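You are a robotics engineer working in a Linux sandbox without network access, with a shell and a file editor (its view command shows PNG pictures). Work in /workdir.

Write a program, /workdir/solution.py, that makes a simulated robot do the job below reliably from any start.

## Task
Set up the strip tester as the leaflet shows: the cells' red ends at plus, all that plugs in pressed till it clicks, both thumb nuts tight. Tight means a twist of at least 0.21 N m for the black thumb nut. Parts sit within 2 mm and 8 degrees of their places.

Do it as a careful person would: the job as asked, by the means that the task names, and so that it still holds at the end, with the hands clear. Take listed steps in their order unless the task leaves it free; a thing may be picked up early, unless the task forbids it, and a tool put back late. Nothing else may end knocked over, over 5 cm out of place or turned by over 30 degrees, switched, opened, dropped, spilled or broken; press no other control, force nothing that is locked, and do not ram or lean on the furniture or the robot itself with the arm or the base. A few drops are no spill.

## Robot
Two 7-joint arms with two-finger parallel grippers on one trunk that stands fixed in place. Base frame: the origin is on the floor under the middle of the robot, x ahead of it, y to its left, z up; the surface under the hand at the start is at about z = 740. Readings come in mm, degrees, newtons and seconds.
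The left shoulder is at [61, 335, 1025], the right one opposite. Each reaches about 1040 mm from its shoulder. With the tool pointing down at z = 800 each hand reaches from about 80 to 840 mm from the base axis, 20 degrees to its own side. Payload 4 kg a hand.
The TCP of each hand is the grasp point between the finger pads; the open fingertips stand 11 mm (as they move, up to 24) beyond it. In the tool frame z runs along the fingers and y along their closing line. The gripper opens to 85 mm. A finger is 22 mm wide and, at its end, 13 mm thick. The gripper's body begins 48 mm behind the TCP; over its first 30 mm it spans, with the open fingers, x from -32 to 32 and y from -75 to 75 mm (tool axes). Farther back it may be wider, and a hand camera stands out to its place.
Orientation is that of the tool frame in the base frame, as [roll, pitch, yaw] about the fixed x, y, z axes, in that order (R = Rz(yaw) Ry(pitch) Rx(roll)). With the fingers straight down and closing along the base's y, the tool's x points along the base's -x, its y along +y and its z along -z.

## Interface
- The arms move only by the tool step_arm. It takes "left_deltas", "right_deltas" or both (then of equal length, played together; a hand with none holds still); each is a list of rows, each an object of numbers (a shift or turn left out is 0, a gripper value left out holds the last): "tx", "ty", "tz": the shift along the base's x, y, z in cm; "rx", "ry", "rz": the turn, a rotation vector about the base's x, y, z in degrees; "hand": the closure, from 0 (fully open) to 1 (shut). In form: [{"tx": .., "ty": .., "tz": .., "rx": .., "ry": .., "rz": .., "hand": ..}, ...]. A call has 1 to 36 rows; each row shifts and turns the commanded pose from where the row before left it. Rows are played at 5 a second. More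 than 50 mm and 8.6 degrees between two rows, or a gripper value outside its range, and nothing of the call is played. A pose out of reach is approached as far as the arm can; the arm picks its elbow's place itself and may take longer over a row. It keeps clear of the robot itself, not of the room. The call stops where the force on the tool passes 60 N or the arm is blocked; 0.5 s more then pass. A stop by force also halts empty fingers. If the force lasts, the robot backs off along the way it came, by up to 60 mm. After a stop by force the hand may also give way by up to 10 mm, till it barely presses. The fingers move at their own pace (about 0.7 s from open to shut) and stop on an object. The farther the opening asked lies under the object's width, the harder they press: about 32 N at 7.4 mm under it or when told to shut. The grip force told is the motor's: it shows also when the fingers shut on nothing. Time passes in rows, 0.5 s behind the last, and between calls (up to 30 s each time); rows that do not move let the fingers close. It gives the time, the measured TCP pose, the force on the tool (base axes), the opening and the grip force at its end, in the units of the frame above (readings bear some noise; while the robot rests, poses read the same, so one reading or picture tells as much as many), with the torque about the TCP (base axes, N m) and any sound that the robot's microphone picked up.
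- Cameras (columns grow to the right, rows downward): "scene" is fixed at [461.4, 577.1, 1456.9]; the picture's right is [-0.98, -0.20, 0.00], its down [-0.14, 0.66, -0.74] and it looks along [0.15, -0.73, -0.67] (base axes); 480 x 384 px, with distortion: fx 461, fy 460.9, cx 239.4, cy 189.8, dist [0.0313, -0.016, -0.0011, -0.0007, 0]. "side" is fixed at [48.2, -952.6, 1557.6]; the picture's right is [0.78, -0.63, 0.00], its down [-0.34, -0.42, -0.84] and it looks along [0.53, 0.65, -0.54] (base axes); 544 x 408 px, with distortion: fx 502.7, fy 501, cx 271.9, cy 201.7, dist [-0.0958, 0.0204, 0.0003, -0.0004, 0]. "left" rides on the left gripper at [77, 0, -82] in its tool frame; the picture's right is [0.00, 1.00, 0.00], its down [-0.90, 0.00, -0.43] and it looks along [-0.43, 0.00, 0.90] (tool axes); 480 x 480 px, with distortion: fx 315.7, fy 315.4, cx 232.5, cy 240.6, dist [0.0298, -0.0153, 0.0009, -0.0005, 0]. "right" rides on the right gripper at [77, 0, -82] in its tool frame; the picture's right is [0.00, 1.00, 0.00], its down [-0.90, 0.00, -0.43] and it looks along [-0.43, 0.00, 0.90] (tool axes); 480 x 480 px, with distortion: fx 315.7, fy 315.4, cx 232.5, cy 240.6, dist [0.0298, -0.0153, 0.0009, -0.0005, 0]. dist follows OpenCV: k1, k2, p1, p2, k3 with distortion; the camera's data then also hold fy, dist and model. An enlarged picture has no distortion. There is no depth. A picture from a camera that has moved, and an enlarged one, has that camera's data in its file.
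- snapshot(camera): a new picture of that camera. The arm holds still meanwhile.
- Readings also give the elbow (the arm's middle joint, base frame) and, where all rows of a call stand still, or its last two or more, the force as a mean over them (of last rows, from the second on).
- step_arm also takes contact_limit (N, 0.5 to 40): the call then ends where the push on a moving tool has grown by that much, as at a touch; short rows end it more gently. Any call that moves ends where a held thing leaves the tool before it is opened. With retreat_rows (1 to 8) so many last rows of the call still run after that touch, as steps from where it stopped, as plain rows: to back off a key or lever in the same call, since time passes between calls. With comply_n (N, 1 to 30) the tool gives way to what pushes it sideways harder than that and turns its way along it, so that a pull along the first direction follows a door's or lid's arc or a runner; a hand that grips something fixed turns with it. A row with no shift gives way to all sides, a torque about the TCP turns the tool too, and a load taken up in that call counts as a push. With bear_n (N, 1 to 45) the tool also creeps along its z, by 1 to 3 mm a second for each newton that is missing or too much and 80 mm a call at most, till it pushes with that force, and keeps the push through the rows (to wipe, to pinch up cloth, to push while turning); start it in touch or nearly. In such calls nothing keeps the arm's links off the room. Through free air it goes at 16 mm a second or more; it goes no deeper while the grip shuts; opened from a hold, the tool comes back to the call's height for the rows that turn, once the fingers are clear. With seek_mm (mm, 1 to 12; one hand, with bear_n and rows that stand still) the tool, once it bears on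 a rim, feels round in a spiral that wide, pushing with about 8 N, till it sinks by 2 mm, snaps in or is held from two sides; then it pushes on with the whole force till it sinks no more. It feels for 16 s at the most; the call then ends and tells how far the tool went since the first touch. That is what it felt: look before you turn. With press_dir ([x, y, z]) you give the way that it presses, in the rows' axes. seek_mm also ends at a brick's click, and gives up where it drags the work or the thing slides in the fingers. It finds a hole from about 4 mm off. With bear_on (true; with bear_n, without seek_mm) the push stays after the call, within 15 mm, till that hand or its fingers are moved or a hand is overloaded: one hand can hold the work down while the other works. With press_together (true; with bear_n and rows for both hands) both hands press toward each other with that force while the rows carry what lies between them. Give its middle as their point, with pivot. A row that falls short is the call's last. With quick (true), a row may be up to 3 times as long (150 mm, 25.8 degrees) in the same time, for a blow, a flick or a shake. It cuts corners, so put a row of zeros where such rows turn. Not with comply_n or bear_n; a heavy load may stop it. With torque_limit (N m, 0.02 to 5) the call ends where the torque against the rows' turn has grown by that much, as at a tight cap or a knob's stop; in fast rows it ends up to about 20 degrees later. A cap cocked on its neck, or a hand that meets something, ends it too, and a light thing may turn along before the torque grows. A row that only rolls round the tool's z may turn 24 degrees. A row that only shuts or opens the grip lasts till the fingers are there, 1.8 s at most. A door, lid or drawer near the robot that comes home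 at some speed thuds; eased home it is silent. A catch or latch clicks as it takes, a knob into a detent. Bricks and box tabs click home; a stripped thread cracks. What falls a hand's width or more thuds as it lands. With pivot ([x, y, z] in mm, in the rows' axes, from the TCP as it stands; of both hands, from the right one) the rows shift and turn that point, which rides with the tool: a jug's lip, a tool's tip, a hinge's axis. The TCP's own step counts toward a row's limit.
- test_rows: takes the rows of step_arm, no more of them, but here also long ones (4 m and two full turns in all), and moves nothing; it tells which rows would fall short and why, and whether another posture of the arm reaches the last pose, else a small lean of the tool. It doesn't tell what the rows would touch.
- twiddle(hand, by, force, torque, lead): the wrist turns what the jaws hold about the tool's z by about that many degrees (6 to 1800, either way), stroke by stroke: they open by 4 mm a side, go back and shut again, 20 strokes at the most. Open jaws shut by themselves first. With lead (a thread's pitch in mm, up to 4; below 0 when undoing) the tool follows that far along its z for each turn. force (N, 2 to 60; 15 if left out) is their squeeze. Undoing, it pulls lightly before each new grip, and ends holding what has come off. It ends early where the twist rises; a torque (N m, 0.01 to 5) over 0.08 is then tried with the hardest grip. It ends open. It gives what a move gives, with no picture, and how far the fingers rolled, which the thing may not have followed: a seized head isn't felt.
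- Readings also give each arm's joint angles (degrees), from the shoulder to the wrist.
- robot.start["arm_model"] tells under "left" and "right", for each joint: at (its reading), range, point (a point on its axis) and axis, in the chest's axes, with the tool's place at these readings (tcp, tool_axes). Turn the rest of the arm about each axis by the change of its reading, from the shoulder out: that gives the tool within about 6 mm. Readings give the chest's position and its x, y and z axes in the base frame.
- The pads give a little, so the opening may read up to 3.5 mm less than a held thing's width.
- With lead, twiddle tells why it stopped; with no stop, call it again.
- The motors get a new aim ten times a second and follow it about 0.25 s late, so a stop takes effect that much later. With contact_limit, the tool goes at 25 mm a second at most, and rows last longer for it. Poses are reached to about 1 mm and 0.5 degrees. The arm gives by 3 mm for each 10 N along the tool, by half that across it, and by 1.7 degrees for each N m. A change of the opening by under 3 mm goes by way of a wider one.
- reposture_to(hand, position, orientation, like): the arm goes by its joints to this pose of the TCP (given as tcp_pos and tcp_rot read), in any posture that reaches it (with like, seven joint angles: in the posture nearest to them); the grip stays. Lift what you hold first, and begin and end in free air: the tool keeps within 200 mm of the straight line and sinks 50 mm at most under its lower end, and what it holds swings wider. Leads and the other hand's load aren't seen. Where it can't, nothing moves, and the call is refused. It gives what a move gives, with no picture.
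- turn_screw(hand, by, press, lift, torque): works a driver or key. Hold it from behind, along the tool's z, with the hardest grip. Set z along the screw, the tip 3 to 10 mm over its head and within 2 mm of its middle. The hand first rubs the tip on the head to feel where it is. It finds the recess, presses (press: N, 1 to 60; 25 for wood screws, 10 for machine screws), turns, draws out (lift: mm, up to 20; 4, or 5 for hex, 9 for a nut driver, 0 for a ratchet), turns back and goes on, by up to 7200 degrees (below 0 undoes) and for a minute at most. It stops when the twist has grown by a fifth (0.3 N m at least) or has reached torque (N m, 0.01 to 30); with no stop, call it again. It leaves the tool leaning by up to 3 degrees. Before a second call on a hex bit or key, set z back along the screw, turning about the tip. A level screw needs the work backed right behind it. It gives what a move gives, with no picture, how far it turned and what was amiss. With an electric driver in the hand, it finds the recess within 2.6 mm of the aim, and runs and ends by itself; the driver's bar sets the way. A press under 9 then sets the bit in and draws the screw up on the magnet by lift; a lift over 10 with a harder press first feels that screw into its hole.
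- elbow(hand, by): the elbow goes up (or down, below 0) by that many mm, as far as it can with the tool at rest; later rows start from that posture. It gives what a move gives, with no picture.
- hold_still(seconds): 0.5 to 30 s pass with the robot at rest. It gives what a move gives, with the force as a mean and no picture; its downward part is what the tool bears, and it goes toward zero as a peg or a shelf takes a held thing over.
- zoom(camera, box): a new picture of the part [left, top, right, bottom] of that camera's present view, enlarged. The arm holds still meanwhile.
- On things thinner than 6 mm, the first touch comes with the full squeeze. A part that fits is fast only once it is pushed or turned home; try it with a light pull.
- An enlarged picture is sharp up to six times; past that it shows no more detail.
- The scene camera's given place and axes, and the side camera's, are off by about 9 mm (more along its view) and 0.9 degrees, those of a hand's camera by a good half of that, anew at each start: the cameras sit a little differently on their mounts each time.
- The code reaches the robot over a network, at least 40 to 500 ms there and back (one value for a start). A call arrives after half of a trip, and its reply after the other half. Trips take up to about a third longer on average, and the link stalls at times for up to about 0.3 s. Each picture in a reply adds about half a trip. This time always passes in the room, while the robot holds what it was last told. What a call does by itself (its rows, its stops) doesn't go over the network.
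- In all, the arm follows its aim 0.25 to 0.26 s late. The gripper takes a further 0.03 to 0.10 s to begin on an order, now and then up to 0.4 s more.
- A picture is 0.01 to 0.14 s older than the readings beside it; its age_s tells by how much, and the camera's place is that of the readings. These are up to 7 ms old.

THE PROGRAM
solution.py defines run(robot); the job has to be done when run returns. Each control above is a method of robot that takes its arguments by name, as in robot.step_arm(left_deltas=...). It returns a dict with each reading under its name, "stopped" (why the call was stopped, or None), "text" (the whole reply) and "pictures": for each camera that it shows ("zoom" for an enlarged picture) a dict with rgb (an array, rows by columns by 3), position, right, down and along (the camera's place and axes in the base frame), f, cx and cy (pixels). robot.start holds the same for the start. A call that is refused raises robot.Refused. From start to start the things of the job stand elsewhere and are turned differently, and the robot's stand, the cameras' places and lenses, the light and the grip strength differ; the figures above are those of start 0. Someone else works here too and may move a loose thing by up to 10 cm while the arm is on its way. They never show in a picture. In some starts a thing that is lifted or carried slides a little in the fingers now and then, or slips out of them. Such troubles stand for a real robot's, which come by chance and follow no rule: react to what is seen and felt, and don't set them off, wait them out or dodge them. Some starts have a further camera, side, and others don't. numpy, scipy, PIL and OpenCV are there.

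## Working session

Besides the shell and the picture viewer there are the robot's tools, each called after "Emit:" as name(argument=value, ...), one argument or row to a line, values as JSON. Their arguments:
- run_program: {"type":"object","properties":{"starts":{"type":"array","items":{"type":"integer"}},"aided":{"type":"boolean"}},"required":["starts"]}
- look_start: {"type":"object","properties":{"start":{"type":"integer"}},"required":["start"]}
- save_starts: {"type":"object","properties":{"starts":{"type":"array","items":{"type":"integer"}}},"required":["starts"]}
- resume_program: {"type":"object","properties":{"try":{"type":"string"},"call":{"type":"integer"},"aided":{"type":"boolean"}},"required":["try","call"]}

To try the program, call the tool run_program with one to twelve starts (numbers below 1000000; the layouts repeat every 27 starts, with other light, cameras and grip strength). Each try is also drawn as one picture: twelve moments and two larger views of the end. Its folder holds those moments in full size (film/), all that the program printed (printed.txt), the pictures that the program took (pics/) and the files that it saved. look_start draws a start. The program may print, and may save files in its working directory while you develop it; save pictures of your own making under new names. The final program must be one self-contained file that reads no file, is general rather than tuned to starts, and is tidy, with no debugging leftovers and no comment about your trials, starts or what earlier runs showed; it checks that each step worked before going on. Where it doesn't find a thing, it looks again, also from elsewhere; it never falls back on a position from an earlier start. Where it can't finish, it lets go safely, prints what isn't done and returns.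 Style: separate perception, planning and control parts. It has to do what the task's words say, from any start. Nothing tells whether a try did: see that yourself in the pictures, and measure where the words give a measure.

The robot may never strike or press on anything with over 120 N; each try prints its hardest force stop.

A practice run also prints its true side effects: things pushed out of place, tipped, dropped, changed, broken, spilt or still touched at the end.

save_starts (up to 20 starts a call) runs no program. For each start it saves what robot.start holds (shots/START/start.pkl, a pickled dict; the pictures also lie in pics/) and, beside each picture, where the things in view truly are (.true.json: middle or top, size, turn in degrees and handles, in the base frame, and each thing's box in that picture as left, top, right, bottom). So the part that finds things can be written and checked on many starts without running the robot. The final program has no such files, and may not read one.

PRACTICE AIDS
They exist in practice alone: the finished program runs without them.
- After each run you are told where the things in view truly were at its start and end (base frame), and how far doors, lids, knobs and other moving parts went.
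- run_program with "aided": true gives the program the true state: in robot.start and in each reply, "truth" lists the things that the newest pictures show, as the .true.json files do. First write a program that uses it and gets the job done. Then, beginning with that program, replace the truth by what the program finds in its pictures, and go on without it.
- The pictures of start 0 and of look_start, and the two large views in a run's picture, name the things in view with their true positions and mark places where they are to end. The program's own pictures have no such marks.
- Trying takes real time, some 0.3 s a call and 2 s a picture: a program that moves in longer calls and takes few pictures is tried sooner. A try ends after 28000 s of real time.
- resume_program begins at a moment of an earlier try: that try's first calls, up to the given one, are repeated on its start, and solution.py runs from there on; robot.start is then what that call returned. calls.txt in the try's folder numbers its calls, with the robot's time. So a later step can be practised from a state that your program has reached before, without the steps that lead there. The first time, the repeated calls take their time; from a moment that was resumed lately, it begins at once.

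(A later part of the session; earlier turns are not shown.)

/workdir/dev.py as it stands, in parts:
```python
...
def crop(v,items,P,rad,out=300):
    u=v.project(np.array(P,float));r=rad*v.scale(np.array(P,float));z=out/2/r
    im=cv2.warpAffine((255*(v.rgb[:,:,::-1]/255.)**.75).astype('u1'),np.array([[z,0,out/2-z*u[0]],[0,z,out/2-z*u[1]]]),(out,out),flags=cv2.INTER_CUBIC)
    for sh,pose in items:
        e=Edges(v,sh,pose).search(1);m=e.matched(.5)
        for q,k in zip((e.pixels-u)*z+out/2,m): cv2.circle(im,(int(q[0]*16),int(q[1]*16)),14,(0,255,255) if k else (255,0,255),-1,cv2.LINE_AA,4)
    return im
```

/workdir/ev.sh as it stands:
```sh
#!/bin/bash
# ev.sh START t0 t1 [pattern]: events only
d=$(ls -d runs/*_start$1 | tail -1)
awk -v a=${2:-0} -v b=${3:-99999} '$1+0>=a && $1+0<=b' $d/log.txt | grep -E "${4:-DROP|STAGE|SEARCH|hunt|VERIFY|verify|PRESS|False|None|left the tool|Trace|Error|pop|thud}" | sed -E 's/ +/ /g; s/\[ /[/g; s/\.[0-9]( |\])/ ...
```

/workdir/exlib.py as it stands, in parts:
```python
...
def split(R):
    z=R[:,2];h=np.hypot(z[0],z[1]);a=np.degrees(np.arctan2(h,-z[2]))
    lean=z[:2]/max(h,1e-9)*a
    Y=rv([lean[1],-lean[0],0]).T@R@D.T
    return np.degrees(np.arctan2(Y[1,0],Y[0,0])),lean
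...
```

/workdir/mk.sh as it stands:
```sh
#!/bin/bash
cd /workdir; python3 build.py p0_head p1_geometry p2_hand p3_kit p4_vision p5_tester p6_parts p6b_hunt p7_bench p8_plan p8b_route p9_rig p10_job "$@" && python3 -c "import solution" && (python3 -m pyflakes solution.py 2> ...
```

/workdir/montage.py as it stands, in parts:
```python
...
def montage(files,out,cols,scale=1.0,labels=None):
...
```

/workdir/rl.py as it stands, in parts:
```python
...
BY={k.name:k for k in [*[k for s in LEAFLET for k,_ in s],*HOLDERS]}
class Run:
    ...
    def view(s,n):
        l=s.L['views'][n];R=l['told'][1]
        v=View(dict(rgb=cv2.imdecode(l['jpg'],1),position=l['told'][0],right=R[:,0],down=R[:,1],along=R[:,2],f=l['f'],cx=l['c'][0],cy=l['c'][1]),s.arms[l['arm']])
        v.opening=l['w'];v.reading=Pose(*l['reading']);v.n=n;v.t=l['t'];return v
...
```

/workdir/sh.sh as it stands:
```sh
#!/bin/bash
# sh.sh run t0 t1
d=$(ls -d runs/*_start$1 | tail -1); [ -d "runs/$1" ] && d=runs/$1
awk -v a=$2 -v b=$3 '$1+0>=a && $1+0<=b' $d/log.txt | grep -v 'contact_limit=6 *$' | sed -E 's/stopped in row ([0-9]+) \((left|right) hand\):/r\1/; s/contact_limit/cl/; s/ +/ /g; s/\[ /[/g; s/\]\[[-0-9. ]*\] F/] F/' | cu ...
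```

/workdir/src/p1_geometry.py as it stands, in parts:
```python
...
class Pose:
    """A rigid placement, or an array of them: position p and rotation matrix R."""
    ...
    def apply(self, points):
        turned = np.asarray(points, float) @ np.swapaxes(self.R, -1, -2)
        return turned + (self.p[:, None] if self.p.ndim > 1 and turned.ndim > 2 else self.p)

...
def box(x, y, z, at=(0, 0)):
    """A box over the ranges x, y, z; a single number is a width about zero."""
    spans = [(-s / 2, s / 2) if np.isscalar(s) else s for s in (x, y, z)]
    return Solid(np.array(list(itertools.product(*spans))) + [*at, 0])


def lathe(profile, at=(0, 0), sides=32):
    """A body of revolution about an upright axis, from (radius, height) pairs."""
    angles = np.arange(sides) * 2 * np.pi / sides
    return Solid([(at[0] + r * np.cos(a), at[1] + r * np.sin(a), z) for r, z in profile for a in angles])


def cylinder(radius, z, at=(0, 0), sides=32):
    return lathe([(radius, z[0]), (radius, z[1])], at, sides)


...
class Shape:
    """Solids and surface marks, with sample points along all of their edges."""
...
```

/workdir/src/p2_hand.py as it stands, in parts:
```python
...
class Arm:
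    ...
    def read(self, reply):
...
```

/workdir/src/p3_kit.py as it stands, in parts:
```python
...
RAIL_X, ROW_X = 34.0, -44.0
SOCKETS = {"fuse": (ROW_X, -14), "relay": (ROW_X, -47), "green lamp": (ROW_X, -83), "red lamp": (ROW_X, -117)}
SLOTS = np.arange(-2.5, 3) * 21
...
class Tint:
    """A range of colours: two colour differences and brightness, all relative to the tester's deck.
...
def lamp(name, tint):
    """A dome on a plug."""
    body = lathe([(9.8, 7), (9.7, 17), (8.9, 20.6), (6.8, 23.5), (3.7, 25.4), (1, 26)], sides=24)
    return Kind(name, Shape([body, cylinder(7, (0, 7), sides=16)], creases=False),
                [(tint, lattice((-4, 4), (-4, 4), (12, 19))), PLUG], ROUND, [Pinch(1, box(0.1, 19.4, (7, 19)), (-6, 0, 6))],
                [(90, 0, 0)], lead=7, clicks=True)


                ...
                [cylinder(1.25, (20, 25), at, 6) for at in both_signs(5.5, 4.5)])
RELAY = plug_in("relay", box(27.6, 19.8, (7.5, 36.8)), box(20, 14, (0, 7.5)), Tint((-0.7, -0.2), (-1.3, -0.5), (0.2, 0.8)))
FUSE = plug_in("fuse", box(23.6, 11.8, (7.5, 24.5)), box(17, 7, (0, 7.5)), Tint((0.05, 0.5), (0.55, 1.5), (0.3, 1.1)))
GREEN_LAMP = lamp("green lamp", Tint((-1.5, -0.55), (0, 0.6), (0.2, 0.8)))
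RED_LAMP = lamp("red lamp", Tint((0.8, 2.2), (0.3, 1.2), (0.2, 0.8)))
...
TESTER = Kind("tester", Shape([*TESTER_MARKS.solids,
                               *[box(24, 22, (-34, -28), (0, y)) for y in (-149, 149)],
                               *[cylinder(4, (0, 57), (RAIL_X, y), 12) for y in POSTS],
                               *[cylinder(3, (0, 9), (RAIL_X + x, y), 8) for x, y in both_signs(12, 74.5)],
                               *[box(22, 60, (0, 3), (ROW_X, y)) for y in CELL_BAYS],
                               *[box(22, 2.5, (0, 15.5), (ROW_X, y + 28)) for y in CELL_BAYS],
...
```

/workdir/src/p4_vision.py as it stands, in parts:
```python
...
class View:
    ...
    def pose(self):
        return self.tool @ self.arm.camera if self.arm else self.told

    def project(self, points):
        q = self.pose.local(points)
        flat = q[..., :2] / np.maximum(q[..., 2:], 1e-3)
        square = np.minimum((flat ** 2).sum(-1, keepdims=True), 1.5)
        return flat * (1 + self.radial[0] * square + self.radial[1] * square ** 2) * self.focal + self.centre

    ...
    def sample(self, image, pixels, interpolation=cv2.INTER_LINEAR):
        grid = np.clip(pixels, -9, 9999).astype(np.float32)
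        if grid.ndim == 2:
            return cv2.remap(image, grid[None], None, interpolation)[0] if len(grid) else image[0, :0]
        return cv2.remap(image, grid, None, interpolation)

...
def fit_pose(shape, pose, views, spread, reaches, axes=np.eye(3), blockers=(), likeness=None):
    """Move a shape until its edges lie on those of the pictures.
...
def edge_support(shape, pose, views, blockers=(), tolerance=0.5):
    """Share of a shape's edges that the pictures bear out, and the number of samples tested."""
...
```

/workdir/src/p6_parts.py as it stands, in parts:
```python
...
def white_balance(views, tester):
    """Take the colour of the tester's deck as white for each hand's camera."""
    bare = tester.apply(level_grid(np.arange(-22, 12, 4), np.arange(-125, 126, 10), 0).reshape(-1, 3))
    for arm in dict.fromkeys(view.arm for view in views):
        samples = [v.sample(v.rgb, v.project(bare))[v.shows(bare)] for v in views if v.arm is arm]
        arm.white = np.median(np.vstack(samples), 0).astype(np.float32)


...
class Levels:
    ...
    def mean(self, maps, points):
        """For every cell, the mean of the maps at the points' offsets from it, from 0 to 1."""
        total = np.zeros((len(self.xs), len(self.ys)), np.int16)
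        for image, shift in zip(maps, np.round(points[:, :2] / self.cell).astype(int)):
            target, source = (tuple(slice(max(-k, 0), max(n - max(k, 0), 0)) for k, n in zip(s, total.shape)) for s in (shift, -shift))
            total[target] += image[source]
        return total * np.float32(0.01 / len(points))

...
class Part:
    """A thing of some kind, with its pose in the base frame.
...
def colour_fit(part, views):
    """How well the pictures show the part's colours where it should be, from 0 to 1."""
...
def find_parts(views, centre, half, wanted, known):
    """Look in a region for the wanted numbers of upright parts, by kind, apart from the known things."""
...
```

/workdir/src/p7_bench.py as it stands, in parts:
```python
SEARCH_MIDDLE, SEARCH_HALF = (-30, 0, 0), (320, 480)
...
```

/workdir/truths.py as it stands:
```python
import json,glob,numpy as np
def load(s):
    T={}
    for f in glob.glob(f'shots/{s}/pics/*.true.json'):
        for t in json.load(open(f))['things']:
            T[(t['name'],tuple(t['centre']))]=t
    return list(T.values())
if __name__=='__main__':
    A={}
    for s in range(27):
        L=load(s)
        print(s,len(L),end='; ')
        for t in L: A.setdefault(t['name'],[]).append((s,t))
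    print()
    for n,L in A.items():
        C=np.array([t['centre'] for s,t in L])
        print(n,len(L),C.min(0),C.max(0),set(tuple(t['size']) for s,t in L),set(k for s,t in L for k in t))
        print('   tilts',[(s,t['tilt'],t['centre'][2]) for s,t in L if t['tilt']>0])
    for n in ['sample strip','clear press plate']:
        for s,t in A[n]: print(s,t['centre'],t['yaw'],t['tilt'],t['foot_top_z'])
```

```bash
cd /workdir && export OMP_NUM_THREADS=1 OPENBLAS_NUM_THREADS=1; cat > t_l.py <<'E'
exec(open('rl.py').read())
o=[];lab=[]
for d in ['runs/017_start121','runs/016_start6']:
    r=Run(d)
    for f in r.fits:
        if f['kind'] in('green lamp','red lamp','relay','fuse'):
            v=r.view(f['v'][0]);k=BY[f['kind']];p=Part(k,Pose(*f['b']))
            o.append(crop(v,[p.placed],p.centre,28,230));lab.append(f"{f['by'][:6]} e{edge_support(k.shape,p.pose,[v],(),.7)[0]:.2f} c{colour_fit(p,[v]):.2f}")
print(len(o));montage(o[:24],'v/a.png',6,1,lab[:24])
E
python3 t_l.py
```

```text
Traceback (most recent call last):
  File "/workdir/t_l.py", line 4, in <module>
    r=Run(d)
  File "<string>", line 9, in __init__
FileNotFoundError: [Errno 2] No such file or directory: 'runs/016_start6/log.pkl'
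```

View /workdir/v/a.png

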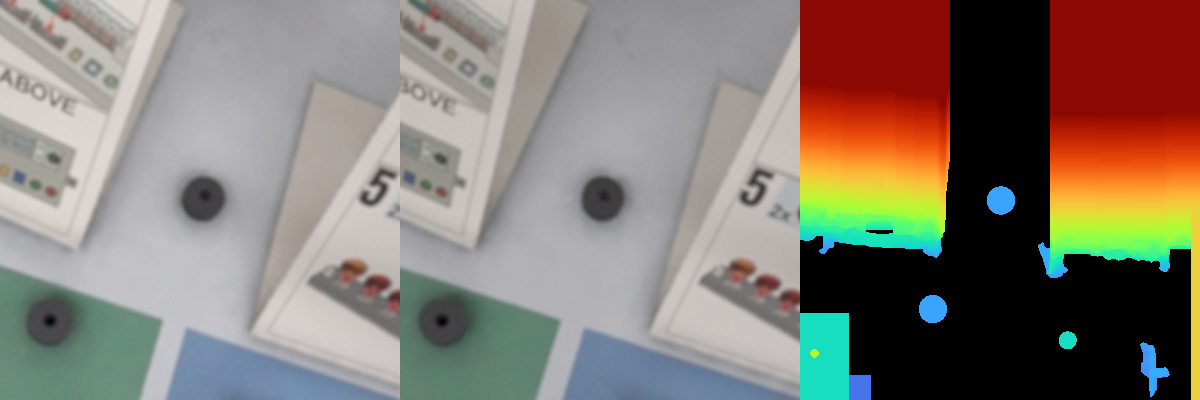

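```bash
cd /workdir && export OMP_NUM_THREADS=1 OPENBLAS_NUM_THREADS=1; ls runs/*/log.pkl | tail -8; sed -i "s#'runs/016_start6'#'runs/015_start4'#" t_l.py; python3 t_l.py 2>&1 | tail -3
```

```text
runs/014_start38/log.pkl
runs/014_start39/log.pkl
runs/015_start4/log.pkl
runs/015_start6/log.pkl
runs/017_start114/log.pkl
runs/017_start121/log.pkl
runs/017_start126/log.pkl
runs/017_start132/log.pkl
30
```

View /workdir/v/a.png

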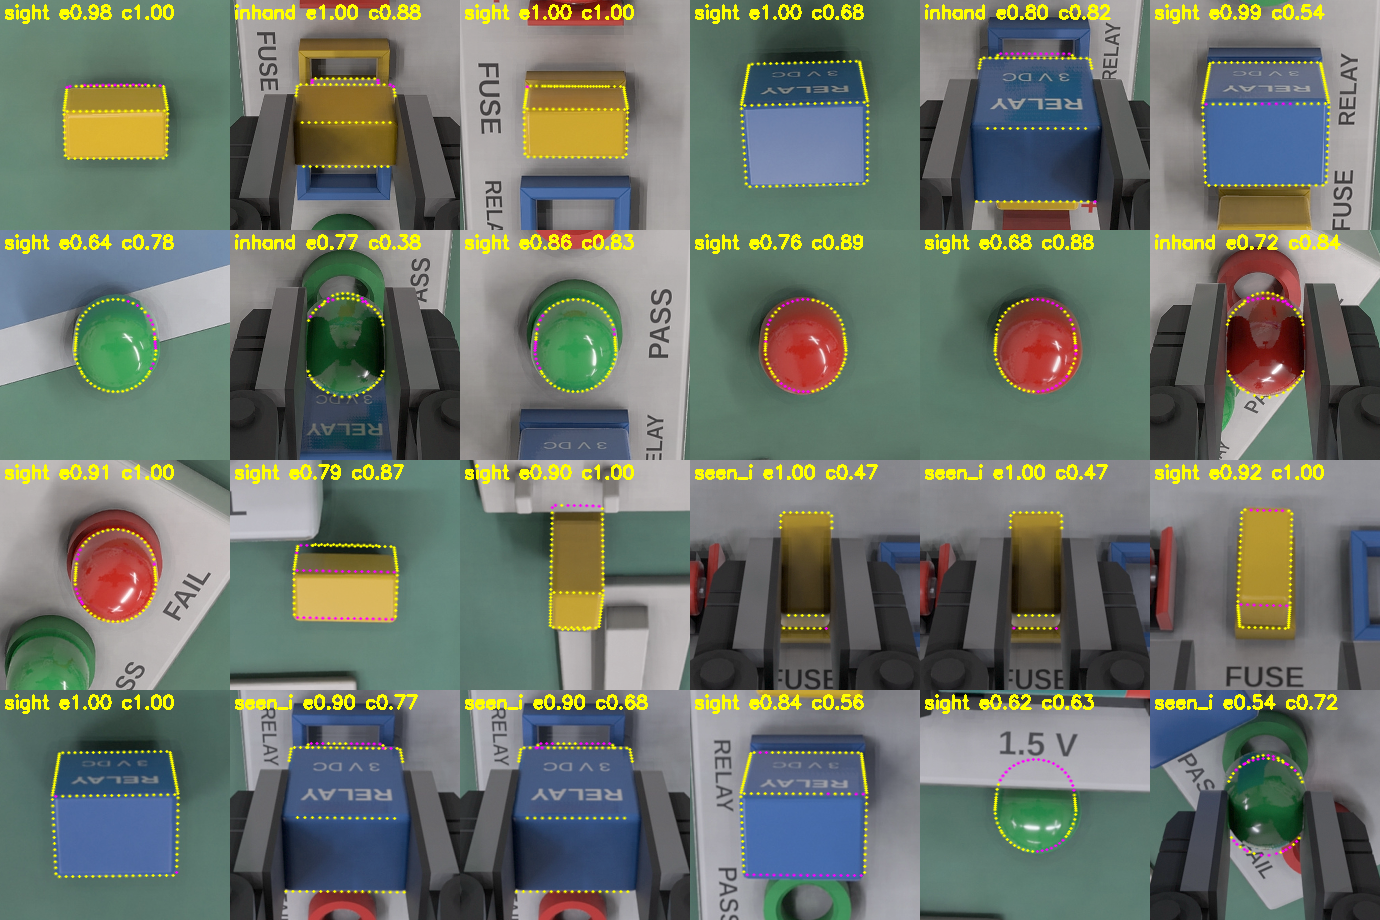

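```bash
cd /workdir && export OMP_NUM_THREADS=1 OPENBLAS_NUM_THREADS=1; cat > t_l.py <<'E'
exec(open('rl.py').read())
import glob
F=[];rel=[]
for d in sorted(glob.glob('runs/01[4-7]_*')):
    if not os.path.exists(d+'/log.pkl'):continue
    try:r=Run(d)
    except Exception as e: continue
    for f in r.fits:
        if f['kind'] in('green lamp','red lamp','relay') and f['by']=='sight':
            v=r.view(f['v'][0]);k=BY[f['kind']];p=Part(k,Pose(*f['b']))
            if k is RELAY:
                c=v.sample(cv2.blur(v.colours,(3,3)),v.project(p.pose.apply(k.tints[0][1])));R,G,B=c.T;l=(R+G+B)/3
                rel.append(np.c_[(R-G)/(l+.1),((R+G)/2-B)/(l+.1),l])
            else:F.append((v,p))
for a in rel:print(a.min(0),a.max(0))
print(len(F))
def mk(r,c,top,z0=7):
    return Shape([lathe([(r,z0)]+[(r*np.cos(a),c+(top-c)*np.sin(a)) for a in np.radians([0,18,36,54,72,85])],sides=24),cylinder(7,(0,7),sides=16)],creases=False)
def sc(sh): 
    o=[]
    for v,p in F:
        q=fit_pose(sh,p.pose,[v],[2,2,0,0,0,0],(2,1.2,.8));o.append(edge_support(sh,q,[v],(),.5)[0])
    return np.mean(o),np.min(o)
print('old',sc(GREEN_LAMP.shape))
for r in(9.8,10,10.2,10.4):
  for c,top in((16,26),(17,26),(17,27),(15,25),(18,27),(18,28)):
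    print(r,c,top,[np.round(sc(mk(r,c,top,z0)),2) for z0 in (7,8)])
E
python3 t_l.py 2>&1 | tail -40
```

```text
[-0.43 -0.66  0.33] [-0.25 -0.61  0.61]
[-0.34 -0.76  0.53] [-0.11 -0.25  0.61]
[-0.43 -0.63  0.29] [-0.14 -0.4   0.77]
[-0.34 -0.76  0.5 ] [-0.12 -0.31  0.59]
9
old (np.float64(0.797979797979798), np.float64(0.6666666666666666))
9.8 16 26 [array([0.77, 0.66]), array([0.73, 0.66])]
9.8 17 26 [array([0.79, 0.64]), array([0.78, 0.69])]
9.8 17 27 [array([0.77, 0.64]), array([0.8 , 0.66])]
9.8 15 25 [array([0.71, 0.58]), array([0.69, 0.58])]
9.8 18 27 [array([0.77, 0.65]), array([0.76, 0.59])]
9.8 18 28 [array([0.79, 0.62]), array([0.74, 0.55])]
10 16 26 [array([0.79, 0.58]), array([0.8 , 0.68])]
10 17 26 [array([0.77, 0.59]), array([0.8 , 0.55])]
10 17 27 [array([0.8 , 0.64]), array([0.77, 0.55])]
10 15 25 [array([0.74, 0.6 ]), array([0.7 , 0.52])]
10 18 27 [array([0.88, 0.68]), array([0.82, 0.61])]
10 18 28 [array([0.9, 0.7]), array([0.88, 0.68])]
10.2 16 26 [array([0.89, 0.7 ]), array([0.88, 0.69])]
10.2 17 26 [array([0.95, 0.7 ]), array([0.91, 0.7 ])]
10.2 17 27 [array([0.94, 0.7 ]), array([0.94, 0.7 ])]
10.2 15 25 [array([0.88, 0.65]), array([0.85, 0.71])]
10.2 18 27 [array([0.95, 0.7 ]), array([0.94, 0.68])]
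10.2 18 28 [array([0.95, 0.7 ]), array([0.94, 0.7 ])]
10.4 16 26 [array([0.94, 0.67]), array([0.94, 0.69])]
10.4 17 26 [array([0.95, 0.7 ]), array([0.94, 0.7 ])]
10.4 17 27 [array([0.95, 0.7 ]), array([0.94, 0.7 ])]
10.4 15 25 [array([0.91, 0.69]), array([0.91, 0.69])]
10.4 18 27 [array([0.89, 0.68]), array([0.92, 0.7 ])]
10.4 18 28 [array([0.81, 0.65]), array([0.88, 0.64])]
```

```bash
cd /workdir && export OMP_NUM_THREADS=1 OPENBLAS_NUM_THREADS=1; python3 - <<'E'
s=open('src/p3_kit.py').read()
s=s.replace("lathe([(9.8, 7), (9.7, 17), (8.9, 20.6), (6.8, 23.5), (3.7, 25.4), (1, 26)], sides=24)","lathe([(10.3, 7), (10.3, 17), (9.8, 20.1), (8.3, 22.9), (6.1, 25.1), (3.2, 26.5), (0.9, 27)], sides=24)")
s=s.replace("Tint((-0.7, -0.2), (-1.3, -0.5), (0.2, 0.8))","Tint((-0.7, -0.16), (-1.3, -0.42), (0.2, 0.8))")
s=s.replace("box(0.1, 19.4, (7, 19))","box(0.1, 20, (7, 19))")
open('src/p3_kit.py','w').write(s)
E
cat > t_det2.py <<'E'
exec(open('t_det.py').read().split("if __name__")[0])
for k in sys.argv[1:]:
    s,T,arms,V=pickle.load(open(f'cal/{k}.pkl','rb'));V=[v for v in V if v.tag=='survey'];white_balance(V,T)
    W={RELAY:2,GREEN_LAMP:2,RED_LAMP:2,FUSE:2}
    P=find_parts(V,T.apply([-30,0,0]),SEARCH_HALF,W,[Part(TESTER,T)])
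    print(s,*[f'{p.kind.name[:3]}{p.score:.2f}' for kk in W for p in P if p.kind is kk])
E
(python3 t_det2.py 0 1 2 3 4 5 6 > /tmp/a.txt 2>&1 & python3 t_det2.py 7 8 9 10 11 12 > /tmp/b.txt 2>&1; wait); cat /tmp/a.txt /tmp/b.txt | cut -c1-330; ./mk.sh x_debug x_drop; grep -h "w19\|w20\|w18" runs/017_start121/log.txt | tail -3 | cut -c1-200
```

```text
0 rel0.83 gre0.59 red0.67 fus0.70
1 rel0.70 gre0.69 red0.81 fus0.71
2 rel0.82 gre0.77 red0.81 fus0.62
3 rel0.86 gre0.84 red0.79 fus0.76
4 rel0.85 gre0.66 red0.79 fus0.78
5 rel0.79 gre0.53 red0.78 fus0.75
6 rel0.75 gre0.70 red0.72 fus0.70
7 rel0.80 gre0.81 red0.67 fus0.69
8 rel0.79 gre0.69 red0.81 fus0.78
9 rel0.90 gre0.75 red0.77 fus0.69
10 rel0.75 gre0.60 red0.77 fus0.73
11 rel0.81 gre0.69 red0.70 fus0.78
12 rel0.77 gre0.77 red0.85 fus0.70
 950.6  . slide R 4 [ 736.5 -200.4  803.9] y104 l[0 0] e [1.5 1.0 0.5] 0.0 F [ 0.7 -0.7 -0.5] T [-2 -1  0] w19.6/35 sw6 
 954.4  . travel R 13 [ 632.9 -114.3  825.6] y120 l[0 0] e [-1.3 -1.6  0.3] 0.3 F [ 0.0 -0.2  0.5] T [ 4 -3  0] w19.6/35 sw5 18,53,-6,66,6,62,-84 
 957.2   . insert R 7 [ 634.4 -113.2  810.5] y120 l[0 0] e [ 0.2 -0.4  3.3] 0.2 F [ 2.2 -1.1 -1.7] T [-9 -4  3] w19.6/34 sw8 contact_limit=4 STOP:stopped in row 7 (right hand): TOUCH HEARD:snap
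```

Emit:
run_program(
  starts=[113,122],
)

```text
start 113: the program ran to its end; ended at 1197 s after 449 calls; force stops 0; side effects: none; picture: runs/018_start113/film.png
truly, at the start (base frame, mm): white end stop middle [617.0, 288.0, 756.0], turned -64.0 degrees; spacer sleeve middle [603.0, -317.0, 756.0], turned -161.0 degrees; white end stop middle [697.0, 232.0, 756.0], turned -52.0 degrees; spacer sleeve middle [534.0, -294.0, 756.0], turned 109.0 degrees; sample strip middle [485.0, -65.0, 755.0], turned -90.0 degrees; clear press plate middle [485.0, 150.0, 756.0], turned -90.0 degrees; brown probe block middle [548.0, 272.0, 752.0], turned -60.0 degrees; brown probe block middle [370.0, 160.0, 752.0], turned 3.0 degrees; brown probe block middle [573.0, 201.0, 752.0], turned -169.0 degrees; brown probe block middle [391.0, 73.0, 752.0], turned -81.0 degrees; brown probe block middle [438.0, 85.0, 752.0], turned -3.0 degrees; brown probe block middle [402.0, -56.0, 752.0], turned -107.0 degrees; black thumb nut middle [662.0, -255.0, 747.0], turned 120.0 degrees; black thumb nut middle [715.0, -264.0, 747.0], turned -16.0 degrees; teal round cell middle [450.0, -205.0, 751.0], turned -90.0 degrees; teal round cell middle [572.0, -153.0, 747.0], turned -145.0 degrees
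truly, at the end (base frame, mm): white end stop middle [660.0, 79.0, 790.0], turned 89.0 degrees; spacer sleeve middle [603.0, -317.0, 756.0], turned -161.0 degrees; white end stop middle [660.0, -60.0, 790.0], turned -90.0 degrees; spacer sleeve middle [534.0, -294.0, 756.0], turned 109.0 degrees; sample strip middle [608.0, 5.0, 782.0], turned -102.0 degrees; clear press plate middle [484.0, 150.0, 756.0], turned -91.0 degrees; brown probe block middle [659.0, -22.0, 788.0], turned -90.0 degrees; brown probe block middle [659.0, 62.0, 788.0], turned -90.0 degrees; brown probe block middle [659.0, -43.0, 788.0], turned -90.0 degrees; brown probe block middle [659.0, 41.0, 788.0], turned -90.0 degrees; brown probe block middle [659.0, 20.0, 788.0], turned -90.0 degrees; brown probe block middle [659.0, -1.0, 788.0], turned -91.0 degrees; black thumb nut middle [662.0, -255.0, 747.0], turned 120.0 degrees; black thumb nut middle [715.0, -264.0, 747.0], turned -16.0 degrees; teal round cell middle [450.0, -205.0, 751.0], turned -90.0 degrees; teal round cell middle [572.0, -153.0, 747.0], turned -145.0 degrees
Stopped: the sample strip could not be put down. Not done: fit a sample strip, fit a spacer sleeve, fit a spacer sleeve, fit a press plate, fit a thumb nut, fit a thumb nut, fit a cell, fit a cell, fit a fuse, fit a relay, fit a green lamp, fit a red lamp.
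fitted 8 t 1197.4 drops 4

start 122: the program ran to its end; ended at 5280 s after 1438 calls; force stops 0; side effects: none; picture: runs/018_start122/film.png
truly, at the start (base frame, mm): white end stop middle [736.0, 459.0, 756.0], turned 3.0 degrees; spacer sleeve middle [723.0, -123.0, 756.0], turned 114.0 degrees; white end stop middle [782.0, 330.0, 756.0], turned 80.0 degrees; spacer sleeve middle [609.0, -200.0, 756.0], turned -46.0 degrees; sample strip middle [578.0, 29.0, 755.0], turned 16.0 degrees; clear press plate middle [585.0, 250.0, 756.0], turned -90.0 degrees; brown probe block middle [454.0, 368.0, 752.0], turned 126.0 degrees; brown probe block middle [780.0, 382.0, 752.0], turned 0.0 degrees; brown probe block middle [462.0, 183.0, 752.0], turned 48.0 degrees; brown probe block middle [520.0, 146.0, 752.0], turned 23.0 degrees; brown probe block middle [651.0, 270.0, 752.0], turned -20.0 degrees; brown probe block middle [699.0, 329.0, 752.0], turned 50.0 degrees; black thumb nut middle [787.0, -93.0, 747.0], turned -77.0 degrees; black thumb nut middle [822.0, -184.0, 747.0], turned 55.0 degrees; teal round cell middle [550.0, -105.0, 751.0], turned -90.0 degrees; teal round cell middle [600.0, -105.0, 751.0], turned -90.0 degrees
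truly, at the end (base frame, mm): white end stop middle [758.0, 178.0, 790.0], turned 90.0 degrees; spacer sleeve middle [730.0, -126.0, 756.0], turned 123.0 degrees; white end stop middle [760.0, 40.0, 790.0], turned -90.0 degrees; spacer sleeve middle [609.0, -200.0, 756.0], turned -46.0 degrees; sample strip middle [719.0, 116.0, 777.0], turned -84.0 degrees; clear press plate middle [585.0, 250.0, 756.0], turned -90.0 degrees; brown probe block middle [759.0, 99.0, 788.0], turned -90.0 degrees; brown probe block middle [759.0, 120.0, 788.0], turned -90.0 degrees; brown probe block middle [759.0, 57.0, 788.0], turned 90.0 degrees; brown probe block middle [759.0, 141.0, 788.0], turned -90.0 degrees; brown probe block middle [759.0, 162.0, 788.0], turned -90.0 degrees; brown probe block middle [759.0, 78.0, 788.0], turned 90.0 degrees; black thumb nut middle [787.0, -93.0, 747.0], turned -77.0 degrees; black thumb nut middle [822.0, -184.0, 747.0], turned 55.0 degrees; teal round cell middle [550.0, -105.0, 751.0], turned -90.0 degrees; teal round cell middle [600.0, -105.0, 751.0], turned -90.0 degrees
Stopped: the tries led nowhere. Not done: fit a sample strip, fit a spacer sleeve, fit a spacer sleeve, fit a press plate, fit a thumb nut, fit a thumb nut, fit a cell, fit a cell, fit a fuse, fit a relay, fit a green lamp, fit a red lamp.
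fitted 8 t 5280.3 drops 4
```

```bash
cd /workdir; ./ev.sh 113 | head -70
```

```text
 176 insert -> False
 184 insert -> False
 209 hunt#0 v31+4 r35 10s <block [402 86 752] t0 h0 s0.95>
 285 DROP block row 9 of 23 [564 87 915]
 289 SEARCH block [577 48 941]
 300 hunt#1 v42+4 r160 18s <block [535 104 755] t90 h45 s0.53> <block [651 -1 803] t3 h180 s0.41> <block [649 18 810] t69 h-175 s0.40>
 330 hunt#2 v46+4 r12 11s <block [535 105 755] t90 h-21 s0.84>
 330 TAKE <move 15 L <block [535 105 755] t90 h-21 s0.84> pick [521 113 790] y144 l[0 0] w14 to None STAGE>
 370 SET_DOWN L <block [14 -2 35] t90 h135 s0.75> None
 389 hunt#3 v51+4 r35 10s <block [565 203 755] t90 h-87 s0.86>
 389 TAKE <move 13 L <block [565 203 755] t90 h-87 s0.86> pick [558 192 779] y57 l[16 25] w18 to [407 -51 740] STAGE>
 446 REPOSTURE_TO [array([-25.0, 7.2, -1.2, 101.9, 0.2, 70.9, 133])] None
 493 DROP stop row 6 of 18 [634 135 878]
 497 SEARCH stop [645 53 904]
 497 VERIFY <stop [659 80 790] t0 h90 s1.00>
 507 ~ verify stop v61 s0.13 c0.88 [0 -0 -0][-1 -1 0]
 507 verify -> False
 518 hunt#4 v65+4 r160 25s <stop [494 -70 776] t161 h0 s0.52> <stop [734 -83 770] t112 h90 s0.40> <stop [769 198 764] t90 h-10 s0.32>
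 555 hunt#5 v69+4 r12 11s <stop [487 -79 783] t100 h90 s0.56>
 555 examine -> False
 577 hunt#6 v73+4 r12 11s <stop [739 -71 767] t77 h123 s0.32>
 577 examine -> False
 600 hunt#7 v77+4 r160 25s <stop [623 243 754] t90 h137 s0.73> <stop [588 -44 796] t76 h18 s0.39> <stop [694 231 786] t172 h-54 s0.30>
 636 hunt#8 v81+4 r12 11s <stop [623 243 754] t90 h55 s0.95>
 671 TAKE <move 8 L <stop [623 243 754] t90 h55 s0.95> pick [623 243 765] y87 l[0 0] w48 to [407 -35 754] STAGE>
 693 DROP stop row 9 of 18 [455 14 838]
 697 SEARCH stop [406 -50 865]
 707 hunt#9 v89+4 r160 26s <stop [478 12 761] t138 h90 s0.86>
 745 hunt#10 v93+4 r12 13s <stop [477 12 761] t44 h91 s0.96>
 745 hunt#11 v89+4 r160 37s <strip [506 -81 750] t15 h-114 s0.71> <strip [506 -81 750] t15 h-114 s0.71> <strip [506 -81 750] t15 h-114 s0.71>
 785 hunt#12 v97+4 r12 18s <strip [506 -80 750] t15 h-114 s0.85> <strip [506 -80 750] t15 h-114 s0.85> <strip [506 -80 750] t15 h-114 s0.85>
 785 VERIFY <stop [659 -60 790] t0 h-90 s1.00>
 813 ~ verify stop v101 s0.97 c1.00 [-1 0 -0][0 0 0]
 813 verify -> True
 842 insert -> False
 865 insert -> False
 884 hunt#13 v108+4 r35 11s <stop [568 219 756] t0 h90 s0.98>
 939 DROP strip row 12 of 15 [646 -19 844]
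 943 SEARCH strip [659 -20 862]
 943 VERIFY <strip [659 10 802] t0 h-90 s1.00>
 953 ~ verify strip v116 s0.19 c0.00 [-0 -0 0][-0 2 -0]
 953 verify -> False
 965 hunt#14 v120+4 r160 36s <strip [638 10 808] t2 h-88 s0.68> <strip [638 10 808] t1 h-88 s0.68> <strip [638 9 808] t0 h-88 s0.66>
1004 hunt#15 v124+4 r12 20s <strip [638 10 808] t1 h-88 s0.83> <strip [638 10 808] t1 h-88 s0.83> <strip [638 10 808] t1 h-88 s0.83>
1004 TAKE <move 9 L <strip [638 10 808] t1 h-88 s0.83> pick [638 10 831] y92 l[-1 0] w34 to [403 88 740] STAGE>
1035 . take L 1 [638 10 831] y92 l[-1 0] e [-1 0 -1] 0 F [-0 0 -0] T [2 -1 -3] w0.0/28 sw23 STOP:stopped in row 1 (left hand): the held thing left the tool; the commanded
1047 hunt#16 v129+4 r25 20s <strip [609 8 779] t13 h-92 s0.87> <strip [609 9 778] t12 h-92 s0.85> <strip [609 9 778] t12 h-92 s0.84>
1047 take -> None
1047 TAKE <move 81 L <strip [609 8 779] t13 h-92 s0.87> pick [609 10 801] y88 l[-1 -30] w34 to None STAGE>
1091 SEARCH strip [609 -0 838]
1101 hunt#17 v134+4 r160 36s <strip [608 5 782] t14 h-102 s0.72> <strip [486 -66 765] t101 h-90 s0.45> <strip [502 -54 761] t126 h90 s0.42>
1142 hunt#18 v138+4 r12 21s <strip [608 5 781] t14 h-102 s0.84> <strip [608 5 781] t14 h-102 s0.84> <strip [608 5 781] t14 h-102 s0.84>
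1142 TAKE <move 21 L <strip [608 5 781] t14 h-102 s0.84> pick [604 -26 803] y-102 l[-10 -11] w36 to None STAGE>
1185 SET_DOWN L <strip [36 -1 15] t168 h179 s0.82> None
```

```bash
cd /workdir && ./ev.sh 122 0 1700 | head -70
```

```text
 37 REPOSTURE_TO [array([-26.7, 7.2, -3.6, 101.9, 0.8, 70.8, 132])] None
 108 DROP block row 8 of 14 [722 77 846]
 112 SEARCH block [758 54 873]
 112 VERIFY <block [759 57 787] t0 h-0 s1.00>
 123 ~ verify block v19 s0.16 c0.00 [-0 0 -0][0 2 -0]
 123 verify -> False
 123 VERIFY <block [759 78 787] t0 h-0 s1.00>
 135 ~ verify block v23 s0.18 c0.00 [0 -0 -1][-0 0 -0]
 135 verify -> False
 148 hunt#0 v27+4 r160 12s <block [717 72 786] t2 h107 s0.84>
 171 hunt#1 v31+4 r12 12s <block [717 72 787] t0 h108 s0.99>
 171 TAKE <move 6 L <block [717 72 787] t0 h108 s0.99> pick [717 72 805] y-162 l[0 0] w30 to [503 323 740] STAGE>
 278 DROP block row 5 of 17 [596 136 858]
 282 SEARCH block [640 124 884]
 297 hunt#2 v44+4 r160 15s <block [577 117 752] t0 h-171 s0.81>
 324 hunt#3 v48+4 r12 10s <block [577 117 752] t0 h-172 s0.97>
 488 VERIFY <stop [759 180 790] t0 h90 s1.00>
 502 ~ verify stop v67 s0.98 c1.00 [-0 -1 -0][1 -0 -0]
 502 verify -> False
 502 SEARCH stop [759 180 790]
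 502 VERIFY <stop [759 180 790] t0 h90 s1.00>
 517 ~ verify stop v71 s0.92 c1.00 [-0 -1 0][3 -0 -0]
 517 verify -> True
 541 DROP stop row 37 of 42 [733 44 873]
 545 SEARCH stop [750 32 875]
 545 VERIFY <stop [758 40 790] t0 h-90 s1.00>
 557 ~ verify stop v76 s0.19 c0.87 [0 0 0][0 -1 0]
 557 verify -> False
 569 hunt#4 v80+4 r160 26s <stop [646 -141 754] t90 h-137 s0.76> <stop [756 176 822] t175 h88 s0.41> <stop [682 75 796] t89 h35 s0.32>
 608 hunt#5 v84+4 r12 11s <stop [646 -141 754] t90 h5 s0.92>
 608 VERIFY <stop [759 180 790] t0 h90 s1.00>
 631 ~ verify stop v88 s0.99 c1.00 [-1 -1 -0][0 -0 -0]
 631 verify -> False
 631 SEARCH stop [759 180 790]
 631 VERIFY <stop [759 180 790] t0 h90 s1.00>
 643 ~ verify stop v92 s0.99 c1.00 [-1 -1 -0][0 -0 -0]
 643 verify -> True
 643 TAKE <move 10 R <stop [646 -141 754] t90 h5 s0.92> pick [644 -150 775] y-100 l[3 20] w48 to [503 186 754] STAGE>
 676 hunt#6 v97+4 r25 10s <stop [646 -141 754] t90 h0 s0.86>
 676 take -> None
 676 TAKE <move 11 L <stop [646 -141 754] t90 h0 s0.86> pick [647 -131 778] y80 l[-3 -20] w48 to [667 290 754] STAGE>
 720 hunt#7 v102+4 r25 11s <stop [646 -141 754] t90 h20 s0.97>
 720 take -> None
 720 TAKE <move 12 R <stop [646 -141 754] t90 h20 s0.97> pick [642 -159 773] y80 l[9 49] w48 to [503 280 740] STAGE>
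 775 hunt#8 v107+4 r25 11s <stop [646 -141 754] t90 h-121 s0.89>
 775 take -> None
 775 TAKE <move 15 L <stop [646 -141 754] t90 h-121 s0.89> pick [650 -120 772] y80 l[-9 -49] w48 to [511 293 754] STAGE>
 841 hunt#9 v114+4 r12 11s <stop [502 279 754] t90 h-76 s0.95>
 841 take -> None
 904 DROP strip row 20 of 23 [746 140 844]
 910 SEARCH strip [755 142 863]
 910 VERIFY <strip [759 110 802] t0 h-90 s1.00>
 921 ~ verify strip v122 s0.18 c0.00 [-0 0 0][-0 -1 0]
 921 verify -> False
 934 hunt#10 v126+4 r160 37s <strip [602 37 759] t134 h90 s0.41> <strip [602 35 759] t134 h90 s0.41> <strip [589 47 749] t21 h92 s0.39>
 976 hunt#11 v130+4 r12 15s <strip [596 24 754] t114 h-90 s0.40> <strip [579 33 769] t111 h91 s0.38>
 976 examine -> False
1003 hunt#12 v134+4 r12 15s <strip [581 32 767] t117 h-90 s0.47>
1003 examine -> False
1029 hunt#13 v138+4 r160 37s <strip [713 115 789] t24 h100 s0.44> <strip [788 99 796] t126 h-90 s0.40> <strip [789 144 798] t102 h91 s0.30>
1070 hunt#14 v142+4 r12 21s <strip [709 112 786] t36 h100 s0.52> <strip [718 116 786] t47 h-82 s0.52> <strip [709 112 787] t38 h100 s0.51>
1070 examine -> False
1105 hunt#15 v146+4 r12 19s <strip [787 100 795] t124 h-90 s0.47> <strip [796 91 782] t121 h-93 s0.36>
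1105 examine -> False
1138 hunt#16 v150+4 r160 34s <strip [831 14 754] t86 h90 s0.44> <strip [792 66 787] t95 h90 s0.43> <strip [831 -17 754] t86 h90 s0.41>
1179 hunt#17 v154+4 r12 16s <strip [833 13 754] t95 h90 s0.47> <strip [833 21 754] t94 h90 s0.46> <strip [834 -11 754] t98 h90 s0.44>
1179 examine -> False
1207 hunt#18 v158+4 r12 18s <strip [787 88 802] t101 h91 s0.40> <strip [795 71 782] t118 h-94 s0.38> <strip [797 79 822] t103 h86 s0.30>
1207 examine -> False
1237 hunt#19 v162+4 r160 32s <strip [447 255 753] t91 h-90 s0.47> <strip [446 133 752] t92 h-90 s0.46> <strip [446 133 752] t92 h-90 s0.46>
```

```bash
cd /workdir && ./sh.sh 113 160 186 170; echo; ./sh.sh 113 826 868 170; echo;  ./sh.sh 113 1160 1200 170
```

```text
 161.4 . slide L 5 [390.6 76.2 774.7] y100 l[0 0] e [-0.2 -0.5 0.6] 0.3 F [-0.3 0.0 -0.3] T [-1 0 3] w42.5/0 sw9 cl=5 
 162.5 . take L 1 [390.4 76.5 774.5] y100 l[0 0] e [-0.3 -0.0 0.1] 0.2 F [-0.8 0.3 -0.4] T [0 4 -1] w30.3/36 sw9 
 163.7 . slide L 3 [390.7 75.5 780.6] y100 l[0 0] e [0.1 -1.0 0.2] 0.1 F [-0.2 0.6 -0.3] T [-4 1 2] w30.3/36 sw9 cl=12 
 165.0 . slide L 3 [391.3 76.7 802.7] y100 l[0 0] e [0.7 0.6 0.2] 0.1 F [0.6 0.1 -0.2] T [2 0 3] w30.3/36 sw10 
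 165.0 take -> <probe block [3.9 -0.5 22.0] t180 h-90 s1.00>
 165.0 FIT L <probe block [3.9 -0.5 22.0] t180 h-90 s1.00> [659.3 41.5 775.0]
 168.9 . travel L 14 [658.7 45.8 837.0] y90 l[0 0] e [-0.6 0.5 -0.3] 0.2 F [0.7 0.7 -0.6] T [3 -4 1] w30.3/36 sw16 20,61,-16,47,15,74,58 
 168.9 ~ inhand probe block v28 s0.89 [-0.9 -0.1 3.2][-0.0 -0.3 -0.0]
 171.5 . travel L 2 [658.6 45.0 840.4] y90 l[0 0] e [-0.7 0.4 -0.1] 0.1 F [-0.1 -0.6 0.6] T [2 -1 1] w30.3/36 sw17 20,60,-17,47,15,74,58 
 171.5 ~ inhand probe block v29 s0.88 [0.0 -0.0 -0.2][0.0 -0.7 -0.1]
 171.5 INSERT L <probe block [3.1 -0.1 25.0] t179 h-90 s0.88> [659.2 44.9 812.5]
 174.5 . insert L 10 [659.7 45.3 815.6] y90 l[0 -1] e [0.5 0.4 6.1] 0.2 F [-0.9 -0.3 0.8] T [4 1 -3] w30.3/36 sw16 cl=4 STOP:r10 TOUCH
 176.8 . slide L 7 [659.7 45.3 815.6] y90 l[0 -1] e [0.0 0.0 9.1] 0.1 F [-1.8 1.1 1.1] T [6 4 0] w30.3/36 sw16 cl=13 STOP:r7 TOUCH
 176.8 insert -> False
 178.1 . slide L 3 [658.7 43.8 828.7] y90 l[0 -1] e [-0.5 -1.1 -0.8] 0.1 F [-0.4 -0.1 -0.5] T [0 -3 -1] w30.3/36 sw17 
 179.4 . travel L 2 [660.1 44.3 840.8] y90 l[0 -1] e [0.8 -0.6 0.5] 0.3 F [-0.4 0.1 0.2] T [-4 -2 0] w30.3/35 sw17 19,61,-17,46,14,74,58 
 179.4 ~ inhand probe block v30 s0.88 [0.1 -0.1 -0.0][-0.0 0.3 -0.1]
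 179.4 INSERT L <probe block [3.2 -0.1 25.0] t179 h-90 s0.88> [659.2 44.9 812.5]
 182.3 . insert L 10 [659.9 44.9 816.1] y90 l[0 -1] e [0.7 0.0 6.6] 0.2 F [-1.2 -0.2 -0.6] T [2 0 -2] w30.3/36 sw18 cl=4 STOP:r10 TOUCH
 184.4 . slide L 7 [659.4 45.3 815.5] y90 l[1 -1] e [-0.5 0.4 9.0] 0.4 F [-2.5 1.1 11.2] T [-2 4 0] w30.3/36 sw17 cl=13 
 184.4 insert -> False
 185.8 . slide L 4 [657.4 45.8 822.1] y90 l[0 0] e [-1.8 0.9 -7.4] 0.3 F [-0.1 0.1 0.5] T [-3 0 0] w30.3/36 sw16 
 185.8 SET_DOWN L <probe block [3.2 -0.1 25.0] t179 h-90 s0.88>

 826.2 . slide L 3 [478.7 16.8 803.9] y90 l[0 -34] e [-0.3 -0.2 0.3] 0.0 F [0.5 0.0 0.3] T [0 1 0] w47.9/35 sw30 
 826.2 take -> <end stop [-3.2 0.9 14.4] t170 h180 s0.99>
 826.2 FIT L <end stop [-3.2 0.9 14.4] t170 h180 s0.99> [659.4 80.0 774.0]
 830.3 . travel L 15 [659.6 74.7 834.1] y90 l[0 10] e [0.2 0.4 1.6] 0.5 F [-1.4 0.3 3.1] T [3 -1 -1] w47.9/34 sw11 24,62,-8,44,16,80,58 
 830.3 ~ inhand end stop v106 s0.18 [-0.2 -0.1 -0.0][-0.0 0.4 -0.0]
 830.3 INSERT L <end stop [-3.2 -0.0 14.4] t170 h-180 s0.18> [659.4 74.3 803.7]
 832.8 . insert L 11 [659.8 74.7 834.0] y90 l[0 10] e [0.4 0.4 33.3] 0.5 F [0.7 0.7 1.3] T [0 2 4] w47.9/34 sw12 cl=4 STOP:r2 TOUCH
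 840.2 . seek L 3 [656.3 76.3 824.3] y90 l[0 12] e [-3.5 1.6 -9.7] 2.0 F [0.9 -0.2 0.1] T [2 4 1] w47.9/34 sw9 bear_n=10 seek_mm=4 STOP:r3 it sank and bears again, or is 
 842.0 . slide L 18 [656.3 76.2 824.1] y90 l[0 12] e [0.0 -0.1 26.4] 0.1 F [-0.7 -0.3 1.1] T [3 5 -1] w47.9/34 sw9 cl=7 STOP:r5 TOUCH
 842.0 insert -> False
 842.8 . slide L 1 [659.9 76.7 824.9] y90 l[0 10] e [0.5 2.4 2.2] 0.4 F [-0.9 3.0 3.8] T [23 -5 1] w47.9/34 sw10 
 844.1 . travel L 2 [659.2 76.3 831.4] y90 l[0 10] e [-0.2 2.0 -1.1] 0.3 F [-0.3 3.1 -0.7] T [14 -2 3] w47.9/34 sw10 24,62,-8,43,16,80,58 
 844.1 ~ inhand end stop v107 s0.14 [-0.1 -0.0 -0.1][-0.0 -0.0 -0.0]
 844.1 INSERT L <end stop [-3.2 0.0 14.4] t170 h-180 s0.14> [659.4 74.3 803.7]
 846.8 . insert L 11 [660.1 76.9 824.6] y90 l[0 10] e [0.7 2.6 23.9] 0.4 F [0.2 1.0 -1.3] T [0 7 2] w47.9/34 sw9 cl=4 STOP:r4 TOUCH
 864.1 . seek L 3 [656.5 77.1 823.2] y90 l[0 10] e [-3.6 0.2 -1.4] 0.5 F [-1.0 -2.2 7.7] T [11 14 11] w47.9/34 sw8 bear_n=10 seek_mm=4 
 865.9 . slide L 18 [656.7 77.1 823.2] y90 l[0 10] e [0.0 -0.5 27.9] 0.2 F [0.1 0.9 -0.2] T [2 0 0] w47.9/35 sw9 cl=7 STOP:r6 TOUCH
 865.9 insert -> False
 866.7 . slide L 1 [659.3 74.3 823.2] y90 l[0 10] e [-0.1 -0.0 0.5] 0.3 F [-0.6 0.8 1.3] T [4 4 2] w47.9/35 sw10 
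 866.7 SET_DOWN L <end stop [-3.2 0.0 14.4] t170 h-180 s0.14>

1177.5 . travel L 19 [613.5 -15.2 888.4] y-102 l[-10 -11] e [-1.1 0.2 2.0] 0.1 F [0.0 -0.3 0.3] T [4 -2 2] w42.8/0 sw6 24,59,-5,40,-10,84,-102 
1177.5 ~ sight sample strip v142 s0.82 c1.00 [-0.4 -0.5 -0.0][0.0 -0.0 -0.0]
1179.6 . travel L 4 [607.2 -28.7 837.9] y-102 l[-10 -11] e [-0.9 -0.3 -0.6] 0.1 F [0.1 -0.8 1.1] T [2 -2 0] w42.4/0 sw7 25,62,-5,45,-10,78,-102 
1181.8 . slide L 8 [604.6 -27.6 803.0] y-102 l[-10 -11] e [0.9 -0.2 -0.5] 0.1 F [-0.4 0.4 0.7] T [0 1 -1] w42.4/0 sw8 cl=5 
1182.9 . take L 1 [604.5 -27.7 803.8] y-102 l[-10 -11] e [0.4 -0.2 0.5] 0.0 F [0.0 -0.1 1.3] T [1 4 -3] w33.9/36 sw8 
1184.1 . slide L 3 [604.3 -27.7 809.4] y-102 l[-10 -11] e [0.1 -0.1 -0.1] 0.0 F [-0.5 0.4 -0.3] T [1 -1 -1] w33.9/35 sw8 cl=12 
1185.3 . slide L 3 [604.5 -27.3 831.7] y-102 l[-10 -11] e [0.2 0.3 0.2] 0.0 F [-0.3 -0.2 -0.5] T [6 0 1] w33.9/36 sw8 
1185.3 take -> <sample strip [36.7 -1.4 15.0] t168 h179 s0.82>
1185.3 SET_DOWN L <sample strip [36.7 -1.4 15.0] t168 h179 s0.82> None
1188.1 . slide L 19 [604.2 -27.8 803.7] y-102 l[-10 -11] e [-0.2 -0.3 63.7] 0.0 F [-1.3 1.6 1.2] T [0 -3 -1] w33.9/36 sw7 cl=3 STOP:r8 TOUCH
1190.3 . release L 7 [603.8 -27.7 843.2] y-102 l[-10 -11] e [-0.4 0.1 -0.5] 0.0 F [0.5 -0.4 0.1] T [3 3 2] w45.4/0 sw7 
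1197.4 . travel L 28 [379.5 468.7 1030.7] y70 l[0 0] e [-0.5 -1.3 0.7] 0.3 F [0.9 0.2 0.7] T [2 0 0] w45.4/0 sw12 -67,12,-52,101,10,72,123 
```

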